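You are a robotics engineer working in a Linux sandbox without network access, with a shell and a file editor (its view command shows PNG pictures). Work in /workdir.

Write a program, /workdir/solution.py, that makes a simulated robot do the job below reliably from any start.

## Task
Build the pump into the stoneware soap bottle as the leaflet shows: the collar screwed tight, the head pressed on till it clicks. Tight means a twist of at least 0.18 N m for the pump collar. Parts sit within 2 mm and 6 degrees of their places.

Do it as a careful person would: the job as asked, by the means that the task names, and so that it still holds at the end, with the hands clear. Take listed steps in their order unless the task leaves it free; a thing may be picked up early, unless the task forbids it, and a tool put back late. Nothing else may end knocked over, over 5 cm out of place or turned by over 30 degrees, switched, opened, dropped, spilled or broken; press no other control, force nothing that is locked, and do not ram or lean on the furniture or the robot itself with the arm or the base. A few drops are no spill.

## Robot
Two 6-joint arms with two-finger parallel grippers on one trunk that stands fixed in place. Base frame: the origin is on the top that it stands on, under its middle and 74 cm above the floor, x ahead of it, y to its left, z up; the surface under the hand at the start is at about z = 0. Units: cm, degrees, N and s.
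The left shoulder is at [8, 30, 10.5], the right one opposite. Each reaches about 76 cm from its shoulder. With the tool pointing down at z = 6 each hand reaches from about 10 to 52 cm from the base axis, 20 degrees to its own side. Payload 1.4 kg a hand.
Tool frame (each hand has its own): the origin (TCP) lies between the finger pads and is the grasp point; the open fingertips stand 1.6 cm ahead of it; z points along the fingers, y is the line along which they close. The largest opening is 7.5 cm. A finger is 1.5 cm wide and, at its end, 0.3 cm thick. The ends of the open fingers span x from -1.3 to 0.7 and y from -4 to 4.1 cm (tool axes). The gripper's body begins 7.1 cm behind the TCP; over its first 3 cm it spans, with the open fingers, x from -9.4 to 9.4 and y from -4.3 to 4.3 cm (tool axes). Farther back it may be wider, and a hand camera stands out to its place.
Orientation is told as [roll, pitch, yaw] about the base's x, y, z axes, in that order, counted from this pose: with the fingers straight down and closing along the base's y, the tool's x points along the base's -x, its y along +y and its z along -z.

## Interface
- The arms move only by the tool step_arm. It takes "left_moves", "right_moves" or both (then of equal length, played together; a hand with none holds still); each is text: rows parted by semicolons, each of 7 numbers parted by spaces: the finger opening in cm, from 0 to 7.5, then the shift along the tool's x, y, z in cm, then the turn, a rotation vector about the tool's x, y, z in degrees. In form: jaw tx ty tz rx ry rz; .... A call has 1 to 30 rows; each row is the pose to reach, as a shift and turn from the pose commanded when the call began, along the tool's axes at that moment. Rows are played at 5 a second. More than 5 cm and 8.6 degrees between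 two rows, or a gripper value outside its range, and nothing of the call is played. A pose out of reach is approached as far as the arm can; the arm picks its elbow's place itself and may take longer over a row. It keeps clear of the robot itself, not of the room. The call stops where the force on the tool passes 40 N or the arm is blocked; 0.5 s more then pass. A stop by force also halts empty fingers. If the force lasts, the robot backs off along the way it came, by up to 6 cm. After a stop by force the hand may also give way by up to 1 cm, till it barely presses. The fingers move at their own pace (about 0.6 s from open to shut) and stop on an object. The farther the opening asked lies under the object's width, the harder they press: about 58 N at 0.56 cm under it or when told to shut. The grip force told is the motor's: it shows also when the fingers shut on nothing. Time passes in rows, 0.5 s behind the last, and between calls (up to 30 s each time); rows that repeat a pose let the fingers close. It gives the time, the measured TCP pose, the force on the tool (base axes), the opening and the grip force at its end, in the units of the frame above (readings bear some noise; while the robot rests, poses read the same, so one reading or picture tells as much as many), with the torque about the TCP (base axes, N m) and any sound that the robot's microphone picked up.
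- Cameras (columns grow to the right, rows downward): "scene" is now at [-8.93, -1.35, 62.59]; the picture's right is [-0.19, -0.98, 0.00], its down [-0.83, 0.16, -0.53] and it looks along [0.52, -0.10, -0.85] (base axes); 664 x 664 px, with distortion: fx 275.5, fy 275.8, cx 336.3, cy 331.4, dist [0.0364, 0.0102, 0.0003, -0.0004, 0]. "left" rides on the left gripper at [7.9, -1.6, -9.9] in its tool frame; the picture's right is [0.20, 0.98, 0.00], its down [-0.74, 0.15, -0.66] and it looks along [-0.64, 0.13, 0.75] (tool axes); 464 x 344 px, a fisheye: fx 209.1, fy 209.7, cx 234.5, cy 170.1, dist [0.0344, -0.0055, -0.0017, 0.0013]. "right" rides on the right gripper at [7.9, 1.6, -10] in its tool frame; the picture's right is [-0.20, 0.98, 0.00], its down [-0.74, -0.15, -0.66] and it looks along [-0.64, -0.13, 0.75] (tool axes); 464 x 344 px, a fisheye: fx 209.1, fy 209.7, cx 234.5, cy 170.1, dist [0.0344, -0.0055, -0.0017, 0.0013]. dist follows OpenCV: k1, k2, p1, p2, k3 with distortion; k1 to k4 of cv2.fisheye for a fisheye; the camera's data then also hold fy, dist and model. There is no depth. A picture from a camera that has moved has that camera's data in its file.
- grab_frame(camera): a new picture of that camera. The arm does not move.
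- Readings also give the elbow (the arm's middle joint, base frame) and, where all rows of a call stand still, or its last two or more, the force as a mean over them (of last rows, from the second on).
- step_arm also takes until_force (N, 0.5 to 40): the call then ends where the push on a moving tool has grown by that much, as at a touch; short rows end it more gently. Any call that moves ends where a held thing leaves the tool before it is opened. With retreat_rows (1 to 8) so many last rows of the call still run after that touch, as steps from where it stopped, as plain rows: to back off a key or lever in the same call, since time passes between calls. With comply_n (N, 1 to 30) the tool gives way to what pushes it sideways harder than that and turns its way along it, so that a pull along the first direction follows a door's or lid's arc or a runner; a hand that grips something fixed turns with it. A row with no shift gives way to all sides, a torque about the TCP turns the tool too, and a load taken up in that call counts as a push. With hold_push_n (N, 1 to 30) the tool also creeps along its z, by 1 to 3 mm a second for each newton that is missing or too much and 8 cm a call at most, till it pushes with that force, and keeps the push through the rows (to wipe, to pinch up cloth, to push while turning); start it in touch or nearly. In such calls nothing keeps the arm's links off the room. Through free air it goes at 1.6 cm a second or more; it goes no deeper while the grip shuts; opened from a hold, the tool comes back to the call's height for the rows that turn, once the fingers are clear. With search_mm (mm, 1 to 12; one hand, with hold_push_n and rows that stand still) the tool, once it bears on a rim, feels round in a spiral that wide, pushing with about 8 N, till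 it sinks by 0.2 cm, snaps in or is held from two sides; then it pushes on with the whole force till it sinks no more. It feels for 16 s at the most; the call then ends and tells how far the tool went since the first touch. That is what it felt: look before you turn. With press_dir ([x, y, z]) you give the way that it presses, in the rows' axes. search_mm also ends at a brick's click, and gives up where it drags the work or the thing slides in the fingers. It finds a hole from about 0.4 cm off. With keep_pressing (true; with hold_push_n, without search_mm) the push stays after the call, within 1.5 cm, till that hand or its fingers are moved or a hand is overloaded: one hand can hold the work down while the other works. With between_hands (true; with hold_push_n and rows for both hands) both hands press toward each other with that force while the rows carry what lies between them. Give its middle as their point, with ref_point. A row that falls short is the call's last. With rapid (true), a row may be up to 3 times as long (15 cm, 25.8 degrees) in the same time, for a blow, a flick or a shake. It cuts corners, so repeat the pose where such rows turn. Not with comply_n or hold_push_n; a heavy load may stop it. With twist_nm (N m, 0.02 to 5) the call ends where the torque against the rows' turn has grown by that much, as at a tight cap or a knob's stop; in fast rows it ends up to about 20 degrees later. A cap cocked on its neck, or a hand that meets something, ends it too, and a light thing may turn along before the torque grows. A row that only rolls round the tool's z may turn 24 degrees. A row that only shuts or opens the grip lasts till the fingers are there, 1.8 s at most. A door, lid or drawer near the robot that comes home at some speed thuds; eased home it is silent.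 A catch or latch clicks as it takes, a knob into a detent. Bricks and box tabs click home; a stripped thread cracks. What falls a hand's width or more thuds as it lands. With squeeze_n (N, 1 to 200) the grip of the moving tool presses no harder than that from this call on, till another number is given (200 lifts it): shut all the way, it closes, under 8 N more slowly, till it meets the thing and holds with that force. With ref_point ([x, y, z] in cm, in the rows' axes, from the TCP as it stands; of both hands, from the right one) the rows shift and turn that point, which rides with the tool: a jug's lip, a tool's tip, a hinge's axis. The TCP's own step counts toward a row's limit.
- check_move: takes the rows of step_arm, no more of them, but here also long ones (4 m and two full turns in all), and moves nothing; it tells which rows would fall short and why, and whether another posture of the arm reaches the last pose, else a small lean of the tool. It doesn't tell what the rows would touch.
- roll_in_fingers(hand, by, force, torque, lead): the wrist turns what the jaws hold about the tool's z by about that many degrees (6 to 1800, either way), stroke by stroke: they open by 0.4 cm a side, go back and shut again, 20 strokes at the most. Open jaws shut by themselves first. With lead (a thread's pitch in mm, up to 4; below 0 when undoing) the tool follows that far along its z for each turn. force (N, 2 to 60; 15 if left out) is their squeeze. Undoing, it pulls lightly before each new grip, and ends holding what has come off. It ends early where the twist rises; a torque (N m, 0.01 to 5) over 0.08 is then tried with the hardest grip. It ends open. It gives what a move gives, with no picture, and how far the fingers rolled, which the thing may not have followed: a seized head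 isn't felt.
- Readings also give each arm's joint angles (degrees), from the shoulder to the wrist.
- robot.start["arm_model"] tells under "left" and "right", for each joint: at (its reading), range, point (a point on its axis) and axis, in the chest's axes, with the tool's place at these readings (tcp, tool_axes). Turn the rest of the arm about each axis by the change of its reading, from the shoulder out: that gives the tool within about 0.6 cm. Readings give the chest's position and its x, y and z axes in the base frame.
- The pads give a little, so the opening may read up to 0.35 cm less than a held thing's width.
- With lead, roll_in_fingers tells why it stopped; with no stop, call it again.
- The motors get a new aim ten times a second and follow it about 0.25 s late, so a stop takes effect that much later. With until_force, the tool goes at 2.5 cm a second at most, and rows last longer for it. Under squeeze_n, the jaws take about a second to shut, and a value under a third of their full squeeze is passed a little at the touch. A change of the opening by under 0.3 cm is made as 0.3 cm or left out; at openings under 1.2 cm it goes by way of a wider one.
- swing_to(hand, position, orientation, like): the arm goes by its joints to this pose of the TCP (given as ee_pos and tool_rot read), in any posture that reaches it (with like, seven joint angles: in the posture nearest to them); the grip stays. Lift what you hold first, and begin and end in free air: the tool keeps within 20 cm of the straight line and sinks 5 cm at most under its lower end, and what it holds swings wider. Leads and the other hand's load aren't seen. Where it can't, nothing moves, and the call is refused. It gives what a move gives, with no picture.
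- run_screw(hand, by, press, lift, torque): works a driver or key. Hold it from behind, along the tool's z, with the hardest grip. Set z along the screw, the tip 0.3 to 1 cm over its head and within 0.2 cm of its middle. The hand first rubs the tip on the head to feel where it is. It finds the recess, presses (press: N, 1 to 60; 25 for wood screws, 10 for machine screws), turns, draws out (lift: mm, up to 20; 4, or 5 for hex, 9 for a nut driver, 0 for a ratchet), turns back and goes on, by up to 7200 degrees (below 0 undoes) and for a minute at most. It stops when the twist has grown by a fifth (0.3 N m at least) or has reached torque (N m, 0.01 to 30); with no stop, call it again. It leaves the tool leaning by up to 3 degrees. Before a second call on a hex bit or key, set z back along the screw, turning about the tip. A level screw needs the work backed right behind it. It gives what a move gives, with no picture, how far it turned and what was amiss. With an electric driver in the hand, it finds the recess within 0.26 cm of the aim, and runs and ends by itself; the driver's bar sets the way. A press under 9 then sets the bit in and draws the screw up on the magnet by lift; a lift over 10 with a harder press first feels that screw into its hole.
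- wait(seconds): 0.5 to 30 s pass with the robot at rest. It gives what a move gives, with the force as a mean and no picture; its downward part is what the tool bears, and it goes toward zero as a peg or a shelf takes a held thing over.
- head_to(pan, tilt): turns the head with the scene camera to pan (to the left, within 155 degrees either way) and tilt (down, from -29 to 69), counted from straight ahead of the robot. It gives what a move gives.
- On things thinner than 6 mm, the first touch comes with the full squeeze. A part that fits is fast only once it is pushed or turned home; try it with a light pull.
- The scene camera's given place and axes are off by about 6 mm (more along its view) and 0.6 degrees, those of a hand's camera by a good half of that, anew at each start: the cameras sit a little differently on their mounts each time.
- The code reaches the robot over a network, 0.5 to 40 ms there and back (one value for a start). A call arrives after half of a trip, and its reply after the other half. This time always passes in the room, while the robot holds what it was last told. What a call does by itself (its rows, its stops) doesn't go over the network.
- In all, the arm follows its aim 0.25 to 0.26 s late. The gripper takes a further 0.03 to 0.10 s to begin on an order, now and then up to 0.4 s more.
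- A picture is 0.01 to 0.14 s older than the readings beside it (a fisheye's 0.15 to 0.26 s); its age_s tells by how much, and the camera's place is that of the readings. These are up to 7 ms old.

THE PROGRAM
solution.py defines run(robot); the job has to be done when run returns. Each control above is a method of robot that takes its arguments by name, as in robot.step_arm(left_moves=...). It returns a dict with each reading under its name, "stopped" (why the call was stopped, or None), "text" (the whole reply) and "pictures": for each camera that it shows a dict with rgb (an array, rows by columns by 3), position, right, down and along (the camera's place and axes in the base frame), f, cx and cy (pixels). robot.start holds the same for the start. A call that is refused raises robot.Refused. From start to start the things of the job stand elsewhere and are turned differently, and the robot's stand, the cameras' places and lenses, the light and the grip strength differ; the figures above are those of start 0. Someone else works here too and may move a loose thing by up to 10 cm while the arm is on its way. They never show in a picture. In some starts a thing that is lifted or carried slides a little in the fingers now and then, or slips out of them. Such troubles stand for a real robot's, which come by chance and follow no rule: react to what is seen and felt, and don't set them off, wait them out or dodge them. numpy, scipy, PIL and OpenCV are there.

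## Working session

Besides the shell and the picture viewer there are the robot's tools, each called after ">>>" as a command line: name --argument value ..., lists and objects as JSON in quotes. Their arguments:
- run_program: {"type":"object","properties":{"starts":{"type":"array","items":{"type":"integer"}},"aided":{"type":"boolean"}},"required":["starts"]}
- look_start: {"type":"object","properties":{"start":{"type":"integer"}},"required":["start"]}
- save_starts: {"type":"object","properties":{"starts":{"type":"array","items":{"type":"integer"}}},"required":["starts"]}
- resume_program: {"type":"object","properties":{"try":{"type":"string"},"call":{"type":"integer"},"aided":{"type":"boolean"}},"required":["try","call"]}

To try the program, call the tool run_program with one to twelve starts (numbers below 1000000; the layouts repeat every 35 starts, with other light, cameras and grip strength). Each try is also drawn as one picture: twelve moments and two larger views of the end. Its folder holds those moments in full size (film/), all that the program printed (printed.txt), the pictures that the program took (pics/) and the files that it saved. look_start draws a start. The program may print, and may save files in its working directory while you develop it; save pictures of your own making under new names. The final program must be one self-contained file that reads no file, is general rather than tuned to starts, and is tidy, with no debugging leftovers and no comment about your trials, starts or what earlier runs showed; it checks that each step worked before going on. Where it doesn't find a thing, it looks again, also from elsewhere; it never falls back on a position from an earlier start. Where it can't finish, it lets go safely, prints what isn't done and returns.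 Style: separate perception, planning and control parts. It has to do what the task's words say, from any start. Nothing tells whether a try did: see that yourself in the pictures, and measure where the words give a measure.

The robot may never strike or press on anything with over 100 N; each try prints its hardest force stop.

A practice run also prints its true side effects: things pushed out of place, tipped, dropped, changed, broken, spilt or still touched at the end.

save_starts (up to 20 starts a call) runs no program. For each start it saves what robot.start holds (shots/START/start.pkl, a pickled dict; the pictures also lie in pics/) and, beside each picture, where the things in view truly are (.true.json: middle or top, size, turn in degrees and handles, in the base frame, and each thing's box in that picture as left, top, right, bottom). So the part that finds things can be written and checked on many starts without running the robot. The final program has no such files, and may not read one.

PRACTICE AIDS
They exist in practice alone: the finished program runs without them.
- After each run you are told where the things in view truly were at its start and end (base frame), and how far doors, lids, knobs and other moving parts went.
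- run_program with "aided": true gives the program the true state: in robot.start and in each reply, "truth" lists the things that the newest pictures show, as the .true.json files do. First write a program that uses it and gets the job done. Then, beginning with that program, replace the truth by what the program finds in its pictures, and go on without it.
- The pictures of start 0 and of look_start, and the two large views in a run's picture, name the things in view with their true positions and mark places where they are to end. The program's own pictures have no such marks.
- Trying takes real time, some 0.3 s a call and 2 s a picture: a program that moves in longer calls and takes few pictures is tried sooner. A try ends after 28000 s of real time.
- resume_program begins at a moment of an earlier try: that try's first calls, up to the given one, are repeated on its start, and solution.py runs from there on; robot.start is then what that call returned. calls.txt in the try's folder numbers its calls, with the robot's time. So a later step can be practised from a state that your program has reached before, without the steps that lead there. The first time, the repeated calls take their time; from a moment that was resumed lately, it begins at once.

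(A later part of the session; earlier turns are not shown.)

```bash
cd /workdir; cat src/70_job.py src/50_control.py
```

```text
# ======================================================================================
# THE JOB: the leaflet's steps in their order, each checked and tried again if it failed
# ======================================================================================


class Job:
    ATTEMPTS = 12
    HEAD_TURNS = [(0, 58), (15, 50), (-15, 50), (0, 66)]

    def __init__(self, robot):
        self.link = Link(robot)
        self.arms, self.eyes = self.link.arms, Eyes(self.link)
        self.room = self.finder = self.worker = None
        self.to_do = [step.name for step in STEPS]
        self.let_go = None  # the step's part and its arm, once it has been let go over the bottle

    def _scene_pictures(self):
        """The first picture of the scene camera, then new ones with the head turned."""
        yield self.link.robot.start["pictures"]["scene"]
        for pan, tilt in self.HEAD_TURNS:
            self.link.call("head_to", pan=pan, tilt=tilt)
            yield self.link.call("grab_frame", camera="scene")["pictures"]["scene"]

    def get_bearings(self):
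        """Finds the board, the leaflet and the bottle."""
        for data in self._scene_pictures():
            picture = Picture(data)
            picture.screens = [arm.standing for arm in self.arms.values()]
            board = self.eyes.find_board(picture)
            if board:
                self.room = self.eyes.room = Room(board)
                self.finder, picture = Finder(self.eyes), self.eyes.develop("scene", data)
                self.finder.find_leaflet(picture)
                if self.finder.find_bottle(picture):
                    self.worker = Screwer(self.link, self.eyes, self.finder)
                    return
        raise Trouble("the board with the bottle is not to be seen")

    def _insist(self, move, *arguments):
        """Tries a move again if the bottle was moved meanwhile; tells whether it was made."""
        for _ in range(2):
            try:
                move(*arguments)
                return True
            except Slipped:
                raise
            except Trouble as trouble:
                print(trouble)
        return False

    def park(self):
        for arm in self.arms.values():
            self._insist(self.worker.park, arm)

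    def survey(self, arm):
        """Pictures of a hand's side of the table from several directions."""
        pictures = [self.eyes.look(arm.hand) for q in survey_postures(self.worker.planner, arm.hand, 3)
                    if self._insist(self.worker.travel, arm, q)]
        self._insist(self.worker.park, arm)
        return pictures

    def take_stock(self, pictures):
        """Finds the parts in these pictures. The gasket and the ball are first taken to be on their pegs."""
        things = self.room.things
        for name in self.to_do:
            things.pop(name, None)
        for kind in PEG_SEATS:
            self.room.expect_on_peg(kind)
        for kind in LOOKS:
            if kind.name not in things:
                self.finder.find(kind, pictures)

    def prepare(self):
        """Learns how the arms differ from their readings, and where the parts are."""
        for hand, arm in self.arms.items():
            self.eyes.learn_fingers(self.eyes.develop(hand, self.link.robot.start["pictures"][hand]))
            arm.recount()
        self.park()
        for hand, arm in self.arms.items():
            self.eyes.learn_fingers(self.eyes.look(hand))
            arm.fingers(1.4)
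            self.eyes.learn_fingers(self.eyes.look(hand))
        self.take_stock([self.eyes.look("scene")])
        pictures = [picture for arm in self.arms.values() for picture in self.survey(arm)]
        self.take_stock([self.eyes.look("scene"), *pictures])

    def search(self, step, pictures):
        """Looks for a part with the scene camera, then with each hand's, and last in the bottle or on its peg."""
        self.park()
        pictures = [self.eyes.look("scene"), *pictures]
        for arm in (None, *self.arms.values()):
            pictures += self.survey(arm) if arm else []
            if self.finder.find(step.kind, pictures):
                return
        self.finder.letdowns.clear()
        if self.let_go:
            self.room.things[step.name], arm = self.let_go
            self.check(step, arm)
        elif step.kind in PEG_SEATS:
            self.room.expect_on_peg(step.kind)
        else:
            raise Lost(f"the {step.name} is not to be found")

    def holding(self):
        return next((arm for arm in self.arms.values() if arm.held), None)

    def check(self, step, arm):
        """Makes sure that a part which was let go over the bottle sits in its place."""
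        part, bottle = self.room.things[step.name], self.room.things["bottle"]
        self.let_go = part, arm
        part.ride(bottle)
        seat = pose(UP * step.seat, rot_between(part.seat[:3, 2], UP) @ part.seat[:3, :3])
        part.home, part.seat, part.play = seat, seat, spread([0.05, 0.05, 0.04], [0.3, 0.3, 0])
        self.room.built.append(step.name)
        try:
            if step.kind in (BALL, SPRING):
                self.worker.look_inside(arm, step)
            else:
                self.worker.look_at_seat(arm, step)
        except Trouble:
            self.room.built.remove(step.name)
            raise

    def free_hands(self):
        for arm in sorted(self.arms.values(), key=lambda arm: arm is self.room.steadied):
            arm.relax()
            if arm.held is None and arm.jaw < 0.5:
                arm.fingers(arm.gap + 1.2, 200, 4)
            self.worker.withdraw(arm)
        self.room.steadied = None

    def recover(self, step, trouble):
        """Gets the hands clear after a trouble, and forgets what has turned out wrong."""
        self.free_hands()
        part, letdowns = self.room.things.get(step.name), self.finder.letdowns
        if isinstance(trouble, BottleLost):
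            self.park()
            self.finder.bottle_has_moved()
        elif part is None or self.holding() or step.name in self.room.built:
            return
        elif isinstance(trouble, Slipped):
            if np.linalg.norm((part.position - self.worker.mouth(step))[:2]) < 1.2:
                self.check(step, trouble.arm)
            else:
                del self.room.things[step.name]
        elif isinstance(trouble, (Lost, Missed)):
            letdowns.append(apply(part.pose, part.kind.middle))
            if isinstance(trouble, Lost) or len(letdowns) > 1:
                del self.room.things[step.name]

    def build(self, step):
        trouble, disproofs, self.let_go, self.finder.letdowns = None, [], None, []
        for _ in range(self.ATTEMPTS):
            try:
                if trouble:
                    self.recover(step, trouble)
                if step.name not in self.room.things:
                    self.search(step, disproofs)
                if step.name not in self.room.built:
                    arm = self.worker.ready(self.holding() or self.worker.take(step), step)
                    self.worker.put_in(arm, step)
                    self.check(step, arm)
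                if step.kind is COLLAR:
                    self.worker.screw(step)
                self.to_do.remove(step.name)
                return
            except Trouble as error:
                print(error)
                trouble = error
                disproofs = disproofs[-2:] + error.pictures if isinstance(error, Lost) else []
        raise Trouble(f"the {step.name} could not be fitted")

    def clear_away(self):
        """Puts down what is still held and takes the hands away."""
        try:
            self.free_hands()
            if self.holding():
                self._insist(self.worker.set_down, self.holding())
        except Slipped as trouble:
            print(trouble)
        self.park()

    def run(self):
        try:
            self.get_bearings()
            self.prepare()
            for step in STEPS:
                self.build(step)
        except Trouble as trouble:
            print(trouble)
        if self.worker:
            self.clear_away()
        print("Not done: " + ", ".join(self.to_do) if self.to_do else "The pump is built.")


def run(robot):
    Job(robot).run()


# ======================================================================================
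# CONTROL: moving soft arms with sticky joints to where they are wanted
# ======================================================================================


PUSH = np.array([0, 0, -1.0, 0, 0, 0])  # a wrench of one newton downwards


class Trouble(Exception):
    """A step did not work."""


class Slipped(Trouble):
    """A held part has left an arm's fingers."""

    def __init__(self, message, arm):
        super().__init__(message)
        self.arm = arm


class Missed(Trouble):
    """The fingers have not got hold of a thing."""


class BottleLost(Trouble):
    """The bottle is not where it was thought to be."""


class Lost(Trouble):
    """A part is not where it was thought to be, as some pictures show."""

    def __init__(self, message, pictures=()):
        super().__init__(message)
        self.pictures = list(pictures)


def excess(error):
    """How far a weighed error of the tool goes beyond its tolerances (1 is just within): across, upright, turned."""
    return np.array([np.linalg.norm(error[:2]), abs(error[2]), np.linalg.norm(error[3:])])


class Arm(Body):
    """One arm. It keeps count of the pose commanded, since the robot's rows are relative to it."""

    FRICTION = np.array([0.35, 0.3, 0.4, 0.6, 0.65, 0.62])  # degrees by which an unloaded joint trails
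    LOAD_FRICTION = 0.14  # the share of a joint's torque that is lost as well
    JERK = np.array([0.11, 0.14, 0.16, 0.14, 0.15, 0.17])  # scatter of a small step, degrees

    def __init__(self, link, hand, start):
        self.link, self.hand = link, hand
        self.calibration = Calibration(hand, self._joints_in(start))
        self.drag = np.zeros((2, 6))  # learnt: how much more each joint trails, forwards and backwards
        self.command, self.jaw = None, 7.5
        self.held, self.pinch, self.truing = None, None, np.eye(4)
        self.note(start)

    def _joints_in(self, reply):
        """The joint angles of a reply, refined by the TCP's place, which is told more finely."""
        side = SIDE[self.hand]
        q = (np.delete(reply[self.hand + "_joint angles"], 2) - [0, 0, 90, 0, 90, 0]) * [-side, 1, 1, 1, side, -side]
        points, axes, tool = chain(self.hand, q)
        rates = twists_about(axes, points, tool[:3, 3])[:3]
        miss = reply[self.hand + "_ee_pos"] - tool[:3, 3]
        return q + rates.T @ np.linalg.solve(rates @ rates.T + 0.05 * np.eye(3), miss)

    def note(self, reply):
        self.reading = self._joints_in(reply)
        self.gap = reply[self.hand + "_finger_gap"]
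        self.force = np.array(reply[self.hand + "_contact_force"])
        self.moment = np.array(reply[self.hand + "_moment"])
        if self.command is None:
            self.command, self.counted = self.reading, False
        self.update()

    def update(self):
        self.lag = self.command - self.reading
        self.base = self.truing @ self.calibration.base
        self.angles = self.reading + self.calibration.errors(self.reading, self.lag)
        self.standing = self.figure(self.angles)
        self.tool = self.seat = self.standing.tool

    def true_to(self, tool=None):
        """Takes the tool to be where a picture has just shown it; with None, forgets that."""
        self.truing = np.eye(4) if tool is None else tool @ inverse(self.tool) @ self.truing
        self.update()

    def figure(self, q, gap=None, loaded=True):
        load = None
        if loaded and self.held is not None:
            shell = apply(self.held.seat, self.held.kind.shell)
            load = np.pad(shell, ((0, 0), (0, 1)), constant_values=0.1)
        return Figure(self.hand, self.base, q, self.gap if gap is None else gap, load)

    def recount(self):
        """In free air: gives the arm an absolute command, so that the count is right again."""
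        tool = forward(self.hand, self.reading)
        turn = Rotation.from_matrix(tool[:3, :3] @ TOOL_DOWN).as_euler("xyz", degrees=True)
        self.command, self.counted = self.reading, True
        if self.link.call("swing_to", hand=self.hand, position=tool[:3, 3].tolist(), orientation=turn.tolist()) is None:
            self.counted = False

    def play(self, commands, **options):
        """Plays joint commands as rows; tells whether all of them were played."""
        rows = []
        for command in commands:
            last = rows[-1] if rows else self.command
            step = difference(forward(self.hand, command), forward(self.hand, last))
            count = int(max(np.linalg.norm(step[:3]) / 3.6, np.linalg.norm(step[3:]) / 7.2)) + 1
            rows += list(np.linspace(last, command, count + 1)[1:])
        for first in range(0, len(rows), 30):
            back = inverse(forward(self.hand, self.command))
            steps = [back @ forward(self.hand, row) for row in rows[first:first + 30]]
            text = ";".join(" ".join(f"{v:.4f}" for v in (self.jaw, *t[:3, 3], *rotvec(t))) for t in steps)
            before, self.command = self.command, rows[first:first + 30][-1]
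            reply = self.link.call("step_arm", **{self.hand + "_moves": text}, **options)
            if reply is None:
                self.command = before
                self.update()
                return False
            cut_short = reply["stopped"] or "out of reach" in reply["text"]
            if cut_short:
                self.command = None
                self.note(reply)
            if self.held and (self.gap < self.pinch.width - 0.7 or "left the tool" in (reply["stopped"] or "")):
                raise Slipped(f"the {self.release().kind.name} slipped out of the fingers", self)
            if cut_short:
                return False
        return True

    def hold(self, thing, pinch):
        thing.ride(self)
        self.held, self.pinch = thing, pinch

    def release(self):
        thing, self.held = self.held, None
        thing.ride(None)
        return thing

    def trail(self, angles, way):
        """By how many degrees the joints trail their command when they turn these ways (+1, 0, -1)."""
        load = np.abs(weight_torques(self.hand, angles)) * self.LOAD_FRICTION / STIFFNESS
        return way * (self.FRICTION + load + np.where(way > 0, *self.drag))

    def _learn(self, way, start):
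        """After a free move: joints that followed show their friction, those that stuck a lower bound of it."""
        excess = way * (self.lag - self.trail(self.angles, way))
        followed = way * (self.reading - start) > 0.12
        change = np.where(followed, 0.25 * np.clip(excess, -0.4, 0.4), 0.3 * np.clip(excess, 0, 0.4))
        self.drag = np.clip(self.drag + change * np.array([way > 0, way < 0]), -0.3, 0.7)

    def _command_for(self, angles, lag):
        reading = angles - self.calibration.errors(angles - self.calibration.values[12:18], lag)
        return np.clip(reading + lag, JOINT_LOW, JOINT_HIGH)

    def effort(self, angles, wrench):
        """How far the commands must lead for the tool to exert this force (N) and torque (N m)."""
        points, axes, tool = chain(self.hand, angles)
        return twists_about(axes, points, tool[:3, 3]).T @ (wrench / np.repeat([100 * RAD, 1], 3)) / STIFFNESS

    def follow(self, path, pace=2.5, hold=1, wrench=None, **options):
        """Moves through joint angles, pace cm a row, each joint led by as much as it trails."""
        commands, last, lag, start = [], self.angles, self.lag, self.reading
        for angles in path:
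            count = int(sweep(angles - last) / 1.75 / pace) + 1
            for point in np.linspace(last, angles, count + 1)[1:]:
                low, high = self.trail(point, -np.ones(6)), self.trail(point, np.ones(6))
                lag = np.clip(lag + 8 * (angles - last) / count, low, high)
                commands.append(self._command_for(point, lag + (0 if wrench is None else self.effort(point, wrench))))
            last = angles
        done = self.play(commands + commands[-1:] * hold, **options)
        if done and wrench is None:
            self._learn((np.abs(self.reading - start) > 2) * (1 * (lag == high) - (lag == low)), start)
        return done

    def press(self, wrench, rows=3):
        """Builds up a force on what the tool touches, without moving."""
        lead = self.effort(self.angles, wrench)
        return self.play([self.command + lead * min(1, (k + 1) / rows) for k in range(rows + 1)])

    def relax(self):
        """Takes the force off."""
        return self.play([self.command - self.lag * share for share in (0.35, 0.7, 1, 1)])

    def line(self, target, pace=0.8, **options):
        """Moves the tool along a straight line."""
        start, back = self.tool, inverse(self.base)
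        way = difference(target, start)
        count = int(max(np.linalg.norm(way[:3]) / 0.5, np.linalg.norm(way[3:]) / 4) / max(1, pace / 0.5)) + 1
        path = [backward(self.hand, back @ moved(start, way * k / count)) for k in range(1, count + 1)]
        return all(q is not None for q in path) and self.follow(path, pace=max(pace, 1.5), **options)

    def rates(self, point):
        """How a point of the tool moves, and the tool turns, for one degree of each joint."""
        points, axes, _ = chain(self.hand, self.angles)
        return twists_about(axes @ self.base[:3, :3].T, apply(self.base, points), point)

    def shift(self, step, run_up=0.0, free=True):
        """Turns some joints by step and lets the others rest. A stuck joint can't make a very
        small step, so it may first go back by run_up."""
        way, start = np.sign(step), self.reading
        lag = np.where(way == 0, np.clip(self.lag, -0.3 * self.FRICTION, 0.3 * self.FRICTION), self.trail(self.angles, way))
        goal = self._command_for(self.angles + step, lag)
        short = np.abs(step) < run_up
        back = goal - short * (step + way * run_up + self.trail(self.angles, way) - self.trail(self.angles, -way))
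        done = self.play([back, back, goal, goal, goal][2 * np.array_equal(back, goal):])
        if done and free:
            self._learn(way * ~short, start)
        return done

    def dip(self, depth):
        """Lowers the tool by the shoulder alone: its arc is nearly upright, and adds no scatter sideways."""
        return self.shift(np.eye(6)[1] * depth / -self.rates(self.position)[2, 1], free=depth < 0)

    def nudge(self, twist, point, gauge):
        """One small step that moves a point of the tool by twist. Every joint that breaks loose
        adds scatter, so it uses the set of joints that is expected to leave the least error."""
        rates, wanted = gauge @ self.rates(point), gauge @ twist
        scatter = self.JERK ** 2 * (rates ** 2).sum(0) + 0.02
        best = np.inf, None
        for choice in range(1, 64):
            used = choice >> np.arange(6) & 1
            part = rates * used
            step = np.linalg.solve(part.T @ part + 0.05 * np.eye(6), part.T @ wanted)
            cost = ((part @ step - wanted) ** 2).sum() + scatter @ used + 0.05 * step @ step
            if cost < best[0]:
                best = cost, step
        return self.shift(best[1], run_up=0.3)

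    def gauge(self, across, upright, turn):
        """Weighs an error of the tool against these tolerances; across is taken across the shoulder's arc."""
        arc = self.rates(self.position)[:3, 1]
        return block_diag(np.vstack([np.c_[np.eye(2), -arc[:2] / arc[2]] / across, UP / upright]), np.eye(3) / turn)

    def miss(self, target, point):
        """The twist that takes a point (in the tool's frame) to where target has it."""
        return np.r_[apply(target, point) - apply(self.tool, point), difference(target, self.tool)[3:]]

    def settle(self, target, point, gauge, tries=8):
        """Nudges the tool till it is at target as gauge counts."""
        for _ in range(tries):
            twist = self.miss(target, point)
            errors = excess(gauge @ twist)
            turn_first = np.repeat([1, 4 if errors[2] > 1 else 1], 3)[:, None]
            if errors.max() < 1 or not self.nudge(twist, apply(self.tool, point), gauge * turn_first):
                break

    def fingers(self, opening, squeeze=None, rows=2):
        self.jaw = float(np.clip(opening, 0, 7.5))
        return self.play([self.command] * rows, **({} if squeeze is None else {"squeeze_n": squeeze}))


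class Link:
    """The connection to the robot; it passes each reply's readings on to the arms."""

    def __init__(self, robot):
        self.robot = robot
        self.arms = {hand: Arm(self, hand, robot.start) for hand in SIDE}
        self.heard = ""

    def call(self, name, **arguments):
        """The reply, or None if the robot refused."""
        try:
            reply = getattr(self.robot, name)(**arguments)
        except self.robot.Refused:
            return None
        if "left_ee_pos" in reply:
            self.heard += reply["text"]
            for arm in self.arms.values():
                arm.note(reply)
        return reply
```

```bash
cd /workdir; cat src/44_grasps.py src/34_eyes.py
```

```text
# ======================================================================================
# PLANNING 2: the steps of the leaflet, and how to take hold of each part for them
# ======================================================================================

PAD = np.array([0.05, 0, 1.0])  # the middle of a fingertip
PAD_CORNERS = np.array([[0.65, 0, 1.6], [-0.55, 0, 1.6]])


def backed(tool, distance):
    return tool @ pose([0, 0, -distance])


class Pinch:
    """A grip across a part at some height on it. The fingers come from its top (or from its
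    bottom) and reach past that height by `overhang`. On rubber they shut no further than `jaw`."""

    def __init__(self, height, width, overhang, squeeze, from_below=False, jaw=0.0):
        self.point, self.width, self.overhang, self.squeeze, self.jaw = UP * height, width, overhang, squeeze, jaw
        self.frame = pose(self.point, rot_x(180 * from_below))

    def hold(self, spin, lean):
        """The tool's pose in the part's frame."""
        axes = tool_axes(spin, lean)
        down = -axes[2]
        pad = PAD + UP * max(0, 0.6 - 0.36 * self.width)
        pad = pad + down * (((PAD_CORNERS - pad) @ down).max() - self.overhang)
        return self.frame @ pose(-axes @ pad, axes)


class Step:
    """A part's way into the bottle. Heights are those of its origin over the bottle's foot.

    pinches: the grips for putting it in, the best first; spare: a grip that leaves room for those.
    guide: the thing that it is lined up with. gates: where it is lined up on the way down, as
    (height, point of the part to centre, tolerance). rim: where it meets a tight opening, if any."""

    def __init__(self, kind, pinches, spare, guide, gates, rim, release, seat):
        self.kind, self.name, self.pinches, self.pinch, self.spare = kind, kind.name, pinches, pinches[0], spare
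        self.guide, self.gates, self.rim, self.release, self.seat = guide, gates, rim, release, seat


HOVER = 0.5  # a part is lined up this far over a tight opening
STEPS = [
    Step(GASKET, [Pinch(0.14, 2.92, overhang, 3, jaw=2.62) for overhang in (0.38, 0.07)],
         Pinch(0.14, 2.92, 0.38, 3, True, 2.62), "bottle", [(11.7, 0, 0.3), (10.76, 0, 0.08)], None, 10.76, 10.43),
    Step(BARREL, [Pinch(9.85, 2.9, 0.55, 15)], Pinch(7.2, 2.14, 0.8, 15, True), "bottle",
         [(12.3, 0, 0.4), (5.5, 5.5, 0.15), (3.8, 6.6, 0.15)], None, 2.2, 1.0),
    Step(BALL, [Pinch(0, 1.2, 0.4, 6)], Pinch(0, 1.2, 0.3, 6, True), "barrel",
         [(13.5, 0, 0.4), (12.5, 0, 0.2)], None, 12.5, 7.6),
    Step(SPRING, [Pinch(1.7, 1.45, 0.55, 4)], Pinch(0.45, 1.45, 0.5, 4, True), "barrel",
         [(13.2, 0, 0.35)], (11.79, 0, 0.07), 11.0, 8.3),
    Step(PISTON, [Pinch(3.0, 0.98, 0.8, 10)], Pinch(0.45, 1.49, 0.5, 10, True), "barrel",
         [(13.2, 0, 0.35)], (11.79, 0, 0.06), 10.75, 10.45),
    Step(COLLAR, [Pinch(1.6, 3.76, 0.85, 20)], Pinch(0.6, 3.76, 0.6, 20, True), "piston",
         [(15.3, 0, 0.35), (13.0, 2.3, 0.3)], (11.75, 2.3, 0.06), 10.7, 10.14),
    Step(HEAD, [Pinch(1.6, 2.56, 0.6, 20)], Pinch(0.42, 1.7, 0.45, 20, True), "piston",
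         [(15.4, 0, 0.3)], (14.0, 0, 0.06), 13.0, 13.0)]
COLLAR_TIGHT, THREAD_PITCH = 9.22, 0.3
BODY_PINCH = Pinch(6, 5.8, 0.6, 28)

Way = namedtuple("Way", "cost hand pinch hold opening rise")
Handover = namedtuple("Handover", "cost pinch hold place")
Strokes = namedtuple("Strokes", "cost hand lean spin angle")


class Grasps:
    """Chooses hand, direction and lean of a grip so that both ends of a carry are within reach."""

    SPINS, LEANS = np.arange(0, 360, 15), np.arange(-120, 121, 7.5)

    def __init__(self, planner):
        self.planner, self.room, self.arms = planner, planner.room, planner.arms

    def strain(self, hand, tools, gap, skip=(), need=0.35):
        """How awkward the worst of these poses is; infinite if one can't be taken."""
        postures = [self.planner.joints(hand, tool, 3) for tool in tools]
        if any(q is None for q in postures):
            return np.inf
        worst = 0
        for q in postures:
            room = self.planner.clearance(hand, q, gap, skip, others=(), loaded=False)
            if room < need:
                return np.inf
            worst = max(worst, max(0, 12 - self.planner.margin(hand, q)) / 6 + max(0, -42 - q[2]) / 8
                        + 4 * max(0, need + 0.35 - room) + self.planner.crowding(hand, q))
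        return worst

    @staticmethod
    def fits(hand, kind, pinch, hold):
        """Whether the fingers can shut on a part without meeting it anywhere else."""
        part = Thing(kind, inverse(hold))
        return apply(part.pose, pinch.point)[2] < 1.55 and all((part.distance(spheres[:, :3]) - spheres[:, 3]).min() > least for spheres, least in
                   ((gripper_spheres(hand, pinch.width), -0.06), (gripper_spheres(hand, pinch.width + 1.2), 0.25)))

    def taking(self, hand, thing, pinch, hold, cost, need):
        """The way to take a part with this hold, or None. From its side the grip may be a shallower one."""
        way = self._taking(hand, thing, pinch, hold, cost, need)
        if way is None and abs(hold[2, 2]) < 0.5:
            way = self._taking(hand, thing, pinch, backed(hold, 0.22), cost + 1, need)
        return way

    def _taking(self, hand, thing, pinch, hold, cost, need):
        tool = thing.pose @ hold
        if tool[2, 2] > -0.4 or self.planner.joints(hand, tool, 3) is None or not self.fits(hand, thing.kind, pinch, hold):
            return None
        top = apply(thing.pose, thing.kind.shell)[:, 2].max()
        rise = max(2.2, top - apply(tool, PAD_CORNERS)[:, 2].min() + 1.2)
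        cost += abs(tool[2, 1]) * 4 + angle_between(tool[:3, 2], -UP) / 90
        for spare, narrow in ((1.3, 0), (0.8, 1.0)):
            opening = pinch.width + spare
            spheres = gripper_spheres(hand, opening)
            if (thing.distance(apply(shifted(tool, UP * 0.25 * rise), spheres[:, :3])) - spheres[:, 3]).min() < 0.1:
                continue
            strain = self.strain(hand, [shifted(tool, UP * rise * share) for share in (0, 0.4, 1)], opening, [thing], need)
            if strain < np.inf:
                return Way(cost + strain + narrow, hand, pinch, hold, opening, rise)
        return None

    def fitting(self, hand, step, hold):
        """The least strain of bringing a part held thus into the bottle, and the part's turn for it."""
        foot = self.room.things["bottle"].position
        heights = step.release + 0.7, step.gates[0][0] + 1.5
        return min((self.strain(hand, [pose(foot + UP * z, rot_z(spin)) @ hold for z in heights],
                                step.pinch.width + 1, [self.room.things[step.name]]), spin)
                   for spin in self.SPINS - heading(-hold[:3, 1]) + 90)

    def _fittings(self, hand, step, pinch):
        return {lean: self.fitting(hand, step, pinch.hold(0, lean))[0] if abs(lean) <= 90 else np.inf
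                for lean in self.LEANS}

    def way(self, step, thing):
        """The best way to take a loose part, with less room to spare if it has to be; or None.
        Either end of a lying spring may count as its top."""
        lies = [thing.pose]
        if thing.kind is SPRING and abs(thing.axis[2]) < 0.5:
            lies.append(thing.pose @ pose(2 * SPRING.middle, rot_x(180)))
        for need in (0.35, 0.08):
            options = []
            for lie in lies:
                thing.pose = lie
                options.append((self._way(step, thing, need), lie))
            way, thing.pose = min(options, key=lambda option: option[0].cost if option[0] else np.inf)
            if way:
                return way
        return None

    def _way(self, step, thing, need):
        """Straight into the bottle if it can be, else by a handover."""
        best = None
        for pinch in step.pinches:
            for hand in SIDE:
                for (lean, strain), spin in itertools.product(self._fittings(hand, step, pinch).items(), self.SPINS):
                    way = strain < np.inf and self.taking(hand, thing, pinch, pinch.hold(spin, lean), strain, need)
                    if way and (best is None or way.cost < best.cost):
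                        best = way
            if best and best.cost < 5.5:
                return best
        spares = [self.taking(hand, thing, pinch, pinch.hold(spin, lean), 3 if pinch is step.spare else 6, need)
                  for hand, pinch, lean, spin in itertools.product(SIDE, (step.spare, *step.pinches), self.LEANS, self.SPINS)]
        for way in sorted(filter(None, spares), key=lambda way: way.cost)[:12]:
            if best and best.cost < way.cost:
                break
            plan = self.handover(step, way.hand, way.pinch, way.hold)
            if plan and (best is None or way.cost + plan.cost < best.cost):
                best = way._replace(cost=way.cost + plan.cost)
                if plan.cost < 2.5:
                    break
        return best

    def handover(self, step, giver, grip, hold):
        """How the other hand can take a part over in the air, with the other of its two pinches; or None."""
        taker, pinch = OTHER[giver], step.pinch if grip is step.spare else step.spare
        fittings = dict.fromkeys(self.LEANS, 0) if pinch is step.spare else self._fittings(taker, step, pinch)

        def gripper(hand, tool, gap):
            spheres = gripper_spheres(hand, gap)
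            return np.column_stack([apply(tool, spheres[:, :3]), 1.25 * spheres[:, 3]])

        giving, options = np.vstack([gripper(giver, hold, grip.width + gap) for gap in (0, 0.8)]), []
        for lean, spin in itertools.product(self.LEANS, self.SPINS):
            new = pinch.hold(spin, lean)
            if fittings[lean] < np.inf and self.fits(taker, step.kind, pinch, new):
                apart = min(spheres_apart(giving, gripper(taker, new, pinch.width + gap)) for gap in (0, 1.2))
                if apart > 0.15:
                    options.append((fittings[lean] + 6 * max(0, 0.55 - apart), new))
        options, best, random = sorted(options, key=lambda option: option[0])[:40], None, self.planner.random
        held = [self.room.things[step.name]]
        for _ in range(2500 if options else 0):
            axes = tool_axes(random.uniform(0, 360), random.uniform(0, 100)) @ rot_z(random.uniform(0, 360))
            tool = pose(random.uniform([20, -14, 10], [40, 14, 24]), axes)
            if self.planner.joints(giver, tool, 8) is None:
                continue
            place, giving = tool @ inverse(hold), None
            for cost, new in (options[i] for i in random.permutation(len(options))[:12]):
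                cost += tool[2, 3] / 25
                if best and cost > best.cost or self.planner.joints(taker, place @ new, 8) is None:
                    continue
                giving = self.strain(giver, [tool, backed(tool, 4)], grip.width, held, 3) if giving is None else giving
                cost += giving + self.strain(taker, [place @ new, backed(place @ new, 4)], pinch.width + 1, held, 3)
                if cost < (best.cost if best else np.inf) and self._arms_apart({giver: tool, taker: place @ new}):
                    best = Handover(cost, pinch, new, place)
            if best and best.cost < options[0][0] + 0.9:
                break
        return best

    def _arms_apart(self, tools):
        a, b = (self.arms[hand].figure(self.planner.joints(hand, tool)) for hand, tool in tools.items())
        return min(spheres_apart(a.links, b.spheres), spheres_apart(b.links, a.spheres)) > 2.5

    def setting_down(self, hand, thing):
        """The tool's pose that has a held part on a free spot of the board, upright if it can stand."""
        random, best = self.planner.random, (np.inf, None)
        for attempt in range(600):
            lie = rot_y(90) @ rot_z(random.uniform(0, 360)) if thing.kind is BARREL or attempt > 300 else np.eye(3)
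            at = pose(apply(self.room.board.pose, random.uniform(-1, 1, 3) * [9, 15, 0]), rot_z(random.uniform(0, 360)) @ lie)
            tool = at @ inverse(thing.seat)
            points = np.vstack([apply(at, thing.kind.shell), apply(tool, PAD_CORNERS)])
            lift = UP * (BOARD_TOP + 0.1 - points[:, 2].min())
            if min(other.distance(points + lift).min() for other in self.room.obstacles([thing])) > 3:
                cost = self.strain(hand, [shifted(tool, lift + UP * z) for z in (0, 4)], self.arms[hand].gap + 1, [thing], 0.3)
                best = min(best, (cost, shifted(tool, lift)), key=lambda option: option[0])
            if best[0] < 1.5 + attempt / 60:
                break
        return best[1]

    def _collar_grips(self, hand, step, lean):
        """For each direction from which a hand can grip the collar: the strain and the joint angles."""
        collar, table = self.room.things[step.name], {}
        for spin in self.SPINS:
            tool = pose(collar.position) @ step.pinch.hold(spin, lean)
            low = shifted(tool, UP * (COLLAR_TIGHT - apply(inverse(self.room.things["bottle"].pose), collar.position)[2]))
            strain = self.strain(hand, [low, backed(tool, 4)], step.pinch.width + 1.3, need=0.3)
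            if strain < np.inf:
                table[spin] = strain, self.planner.joints(hand, tool, -5)
        return table

    def _strokes(self, hand, step, lean, longest):
        table = self._collar_grips(hand, step, lean)
        for spin, (worst, here) in table.items():
            for angle in range(15, longest + 1, 15):
                strain, there = table.get((spin - angle) % 360, (np.inf, here + 99))
                if np.abs(there - here).max() > 40:
                    break
                worst, here = max(worst, strain), there
                yield Strokes(worst + 2 * longest / angle, hand, lean, spin, angle)

    def spinning(self, step):
        """The best way to run the collar down from above, in long strokes; or None."""
        plans = [plan for hand in SIDE for lean in self.LEANS[abs(self.LEANS) < 50]
                 for plan in self._strokes(hand, step, lean, 120)]
        return min(plans, key=lambda plan: plan.cost + abs(plan.lean) / 15, default=None)

    def tightening(self, step):
        """Short strokes for one hand, and the pose in which the other holds the bottle against them; or None."""
        foot, collar = self.room.things["bottle"].position, self.room.things[step.name].position
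        best = np.inf, None
        for hand, holder in OTHER.items():
            holds = []
            for height, lean, spin in itertools.product((5.5, 7.0), np.arange(-85, 86, 10), self.SPINS):
                axes = tool_axes(spin, lean)
                tool = pose(foot + UP * height - axes @ PAD, axes)
                strain = self.strain(holder, [tool, backed(tool, 5)], 7.5, need=0.45)
                if strain < np.inf:
                    spheres = self.arms[holder].figure(self.planner.joints(holder, tool), 7.0).spheres
                    holds.append((strain, tool, spheres[spheres[:, 3] > 0.3]))
            holds.sort(key=lambda hold: hold[0])
            plans = [plan for lean in np.arange(-80, 81, 10) for plan in self._strokes(hand, step, lean, 30)]
            for plan in sorted(plans):
                if not holds or plan.cost + holds[0][0] > best[0]:
                    break
                tools = [pose(collar) @ step.pinch.hold(plan.spin - turn, plan.lean) for turn in (0, plan.angle)]
                swept = np.vstack([self.arms[hand].figure(self.planner.joints(hand, tool, -5), 5).spheres
                                   for tool in (*tools, *[backed(tool, 4) for tool in tools])])
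                for strain, tool, spheres in holds:
                    if plan.cost + strain > best[0]:
                        break
                    apart = spheres_apart(swept, spheres)
                    cost = plan.cost + strain + 2 * max(0, 2.2 - apart)
                    if apart > 1.2 and cost < best[0]:
                        best = cost, (plan, tool)
        return best[1]


def facing_grid(picture, middle, up, rows, columns, cell=0.06):
    """Points round middle on a plane that faces the camera, the rows rising along up."""
    ray = unit(middle - picture.eye)
    across = unit(np.cross(ray, up))
    return middle + cell * (np.arange(-rows, rows + 1)[:, None, None] * np.cross(across, ray)
                            + np.arange(-columns, columns + 1)[:, None] * across)


def coil_shift(spring, pictures, screens):
    """How far a spring has slid along its axis, going by where its stripes end: to its outline,
    one coil's edge is as good as the next."""
    shifts, middle = np.arange(-0.9, 0.91, 0.03), apply(spring.pose, SPRING.middle)
    scores, ups = -8 * shifts ** 2, np.arange(-40, 41) * 0.06
    for picture in pictures:
        points, ray = facing_grid(picture, middle, spring.axis, 40, 8), unit(middle - picture.eye)
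        shade = np.log(picture.sample(picture.project(points)).mean(-1) + 20)
        fine, coarse = (cv2.GaussianBlur(shade, (0, 0), 1.2, sigmaY=blur) for blur in (0.6, 1.2))
        stripes = cv2.GaussianBlur(np.abs(fine - coarse), (0, 0), 1)
        seen = picture.sees(points)
        for screen in screens:
            seen[seen] = ~screen.hides(picture.eye, points[seen] + 3 * ray, 0.15)
        core = stripes[seen & (np.abs(ups) < 0.9)[:, None]]
        if len(core) > 20:
            evidence = np.clip(np.log(stripes / np.median(core) + 1e-3) + 1, -0.7, 0.7) * seen
            sine, cosine = np.linalg.norm(np.cross(ray, spring.axis)), abs(ray @ spring.axis)
            scores += soft(0.1 + 1.1 * sine + 0.68 * cosine - np.abs(ups - shifts[:, None] * sine), 0.06) @ evidence.mean(1)
    return shifts[scores.argmax()]


class Eyes:
    """Takes pictures and pins each of them to the board, whose place defines the world."""

    # a held part's play in the fingers (cm and degrees, in the tool's axes), and the reaches of its fit
    FIRM = [0.04, 0.03, 0.04], [0.7, 1, 0.5], (10, 3, 2, 2)
    LOOSE = [0.25, 0.03, 0.25], [1.5, 5, 1], (20, 5, 2, 2)

    def __init__(self, link):
        self.link, self.arms = link, link.arms
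        self.room = None
        self.scene = None

    def find_board(self, picture):
        """The largest blue patch on the table, as a board with its long side facing the robot."""
        x, y = np.meshgrid(np.arange(5, 65, 0.25), np.arange(-45, 45, 0.25), indexing="ij")
        colours = picture.sample(picture.project(np.stack([x, y, np.full_like(x, BOARD_TOP)], -1)))
        blue = (blueness(colours) > 0.04) & (colours.max(-1) > 50)
        blue = cv2.morphologyEx(blue.astype(np.uint8), cv2.MORPH_OPEN, np.ones((9, 9)))
        count, labels, stats, _ = cv2.connectedComponentsWithStats(blue)
        if count < 2:
            return None
        patch = labels == 1 + stats[1:, cv2.CC_STAT_AREA].argmax()
        middle, size, turn = cv2.minAreaRect(np.column_stack([x[patch], y[patch]]).astype(np.float32))
        turn = wrap(2 * (turn + 90 * (size[0] > size[1]))) / 2
        board = Thing(BOARD, pose([*middle, 0], rot_z(turn)), spread([2, 2, 0], [0, 0, 5]))
        fit([board], [picture], (10, 6, 4, 2, 2))
        board.cov = spread(0, 0)
        return board if board.support > 0.3 else None

    def look(self, camera):
        return self.develop(camera, self.link.call("grab_frame", camera=camera)["pictures"][camera])

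    def develop(self, camera, data):
        picture = Picture(data)
        picture.camera = camera
        picture.bottles = [copy.copy(thing) for thing in self.room.things.values() if thing.kind is BOTTLE]
        arm = self.arms.get(camera)
        if arm:
            arm.true_to(None)
            picture.pose, picture.cov = arm.calibration.camera(arm.reading, arm.lag)
        elif self.scene is not None and np.allclose(self.scene[0], picture.pose, atol=0.05):
            picture.pose, picture.cov = self.scene[1], self.scene[2] + spread(0.02, 0.02)
        given, cov = picture.pose, picture.cov
        picture.screens = [each.standing for each in self.arms.values()]
        doubt = 3.6 * np.sqrt(4 * np.trace(cov[:3, :3]) + np.trace(cov[3:, 3:]))
        reaches = (30, 20, 10, 5, 3, 2) if doubt > 2.5 and arm else (10, 5, 3, 2) if doubt > 1.2 else (5, 2)
        board = self.room.board
        fit([board], [picture], reaches, self.room.obstacles())
        if board.support * board.points < 20:
            picture.pose, picture.cov = given, cov
        elif arm:
            arm.calibration.learn_board(arm.reading, arm.lag, picture, given, cov)
            arm.update()
        else:
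            self.scene = Picture(data).pose, picture.pose, picture.cov
        if arm:
            arm.true_to(picture.pose @ inverse(arm.calibration.mount))
        picture.screens = [each.standing for each in self.arms.values()]
        return picture

    def learn_fingers(self, picture):
        """Corrects the camera's seat on the hand by where the empty fingers show."""
        arm = self.arms[picture.camera]
        fingers = Thing(finger_pair(arm.gap), np.eye(4), spread(0.02, 0.2))
        view = copy.copy(picture)
        expected, cov = arm.calibration.mount, spread(0.25, 0.25)
        view.pose, view.cov, view.screens = expected, cov, []
        fit([fingers], [view], (8, 5, 3, 2))
        if fingers.support > 0.4:
            arm.calibration.learn_fingers(view, expected, cov)
            arm.update()

    def measure(self, things, pictures, reaches=(6, 3, 2, 2)):
        """Fits things to pictures, and takes over what that shows of where the hands are."""
        fit(things, pictures, reaches, self.room.obstacles(things))
        self._true_hands(pictures)
        note("measured", things, pictures)

    def _true_hands(self, pictures):
        for picture in pictures:
            if picture.camera in self.arms:
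                arm = self.arms[picture.camera]
                arm.true_to(picture.pose @ inverse(arm.calibration.mount))

    def measure_bottle(self, pictures):
        """Measures where the bottle stands, also if it has been pushed a little; tells whether it was seen."""
        bottle = self.room.things["bottle"]
        before = bottle.pose
        for doubt, reaches, enough in ((0.25, (12, 3, 2), 0.55), (1.0, (30, 8, 3, 2), 0.35)):
            self.measure(self.assembly(doubt), pictures, reaches)
            if bottle.support > enough:
                return True
            bottle.pose = before
        return False

    def measure_built(self, part, pictures, sink, tilt, across=0.05):
        """Measures how a part sits in the bottle; tells whether it was seen there."""
        shown = self.assembly()
        part.cov = spread([across, across, sink], [tilt, tilt, 5 * (part.kind is HEAD)])
        self.measure(shown, pictures, (10, 4, 2, 2))
        if part.support > 0.3:
            part.home = part.seat
        return part.support > 0.3

    def assembly(self, doubt=0.12):
        """The bottle and the built parts that show, set up for a fit."""
        things, built = self.room.things, self.room.built
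        bottle = things["bottle"]
        if not self.room.steadied:
            bottle.pose = pose([*bottle.position[:2], self.room.floor(bottle.position)])
        bottle.cov = spread([doubt, doubt, 0.01], np.array([0.1, 0.1, 0]) * (5 if self.room.steadied else 1))
        shown, covers = [bottle], {"gasket": "barrel", "barrel": "collar", "ball": "barrel", "spring": "barrel"}
        for name in built[1:]:
            part = things[name]
            if covers.get(name) not in built:
                part.seat, part.cov = part.home, part.play
                shown.append(part)
        return shown

    @staticmethod
    def _seat_in(fingers, held, grip, seat, tip, shift, turn):
        """Sets a held part up for a fit: centred between the fingers, tipped so far about their
        closing line, and with this much play."""
        seat = shifted(seat, [0, -apply(seat, grip)[1], 0])
        held.carrier, held.seat = fingers, turned(seat, rot_y(tip), apply(seat, grip))
        lever = np.hstack([np.eye(6, 3), twists_about(np.eye(3), apply(held.pose, [grip]), held.position)])
        lever = lever @ np.kron(np.eye(2), fingers.pose[:3, :3])
        if held.kind is SPRING:
            lever[:3] -= 0.95 * np.outer(held.axis, held.axis @ lever[:3])
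            turn = np.minimum(turn, 1.5)
        held.cov = lever @ spread(shift, turn) @ lever.T

    def sight(self, arm, pictures, unsure=False):
        """Measures a held part against the fingers and the bottle. A part that has slid or tipped
        in the fingers is found by further, wider fits."""
        held, own = arm.held, next(picture for picture in pictures if picture.camera == arm.hand)
        for picture in pictures:
            picture.screens = [self.arms[OTHER[arm.hand]].standing]
        fingers = Thing(finger_pair(arm.gap), arm.tool, spread(0.03, 0.1))
        fingers.ride(own)
        bodies = [*pictures, *[self.room.things[name] for name in self.room.built], fingers, held]
        before, best = [(body.seat, body.cov) for body in bodies], None
        trials = [(0, self.LOOSE, 0), (0, self.FIRM, 0.08)] if unsure else [(0, self.FIRM, 0), (0, self.LOOSE, 0.08)]
        if unsure and len(pictures) > 1 and held.kind not in (SPRING, BARREL):
            trials += [(tip, self.LOOSE, 0.1) for tip in (20, -20, 40, -40, 60, -60)]
        for tip, (shift, turn, reaches), margin in trials:
            for body, (seat, cov) in zip(bodies, before):
                body.seat, body.cov = seat, cov
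            self._seat_in(fingers, held, arm.pinch.point, held.seat, tip, shift, turn)
            things = [*self.assembly(), fingers] + [held] * (held.kind is not BALL)
            fit(things, sorted(pictures, key=lambda picture: picture is own), reaches, self.room.obstacles(things))
            support = things[-1].support
            if best is None or support - margin > best[0]:
                best = support - 0.1 * bool(tip), support, things[0].support, [(body.seat, body.cov) for body in bodies]
            if support > 0.6 or held.kind is BALL:
                break
        _, held.support, things[0].support, fitted = best
        for body, (seat, cov) in zip(bodies, fitted):
            body.seat, body.cov = seat, cov
        if held.kind is SPRING:
            held.pose = shifted(held.pose, held.axis * coil_shift(held, pictures, [fingers, self.room.things["barrel"]]))
        held.carrier, tool = arm, fingers.pose
        self._true_hands(pictures)
        arm.true_to(tool)
        note("measured", [thing for thing in things if thing is not fingers], pictures)
```

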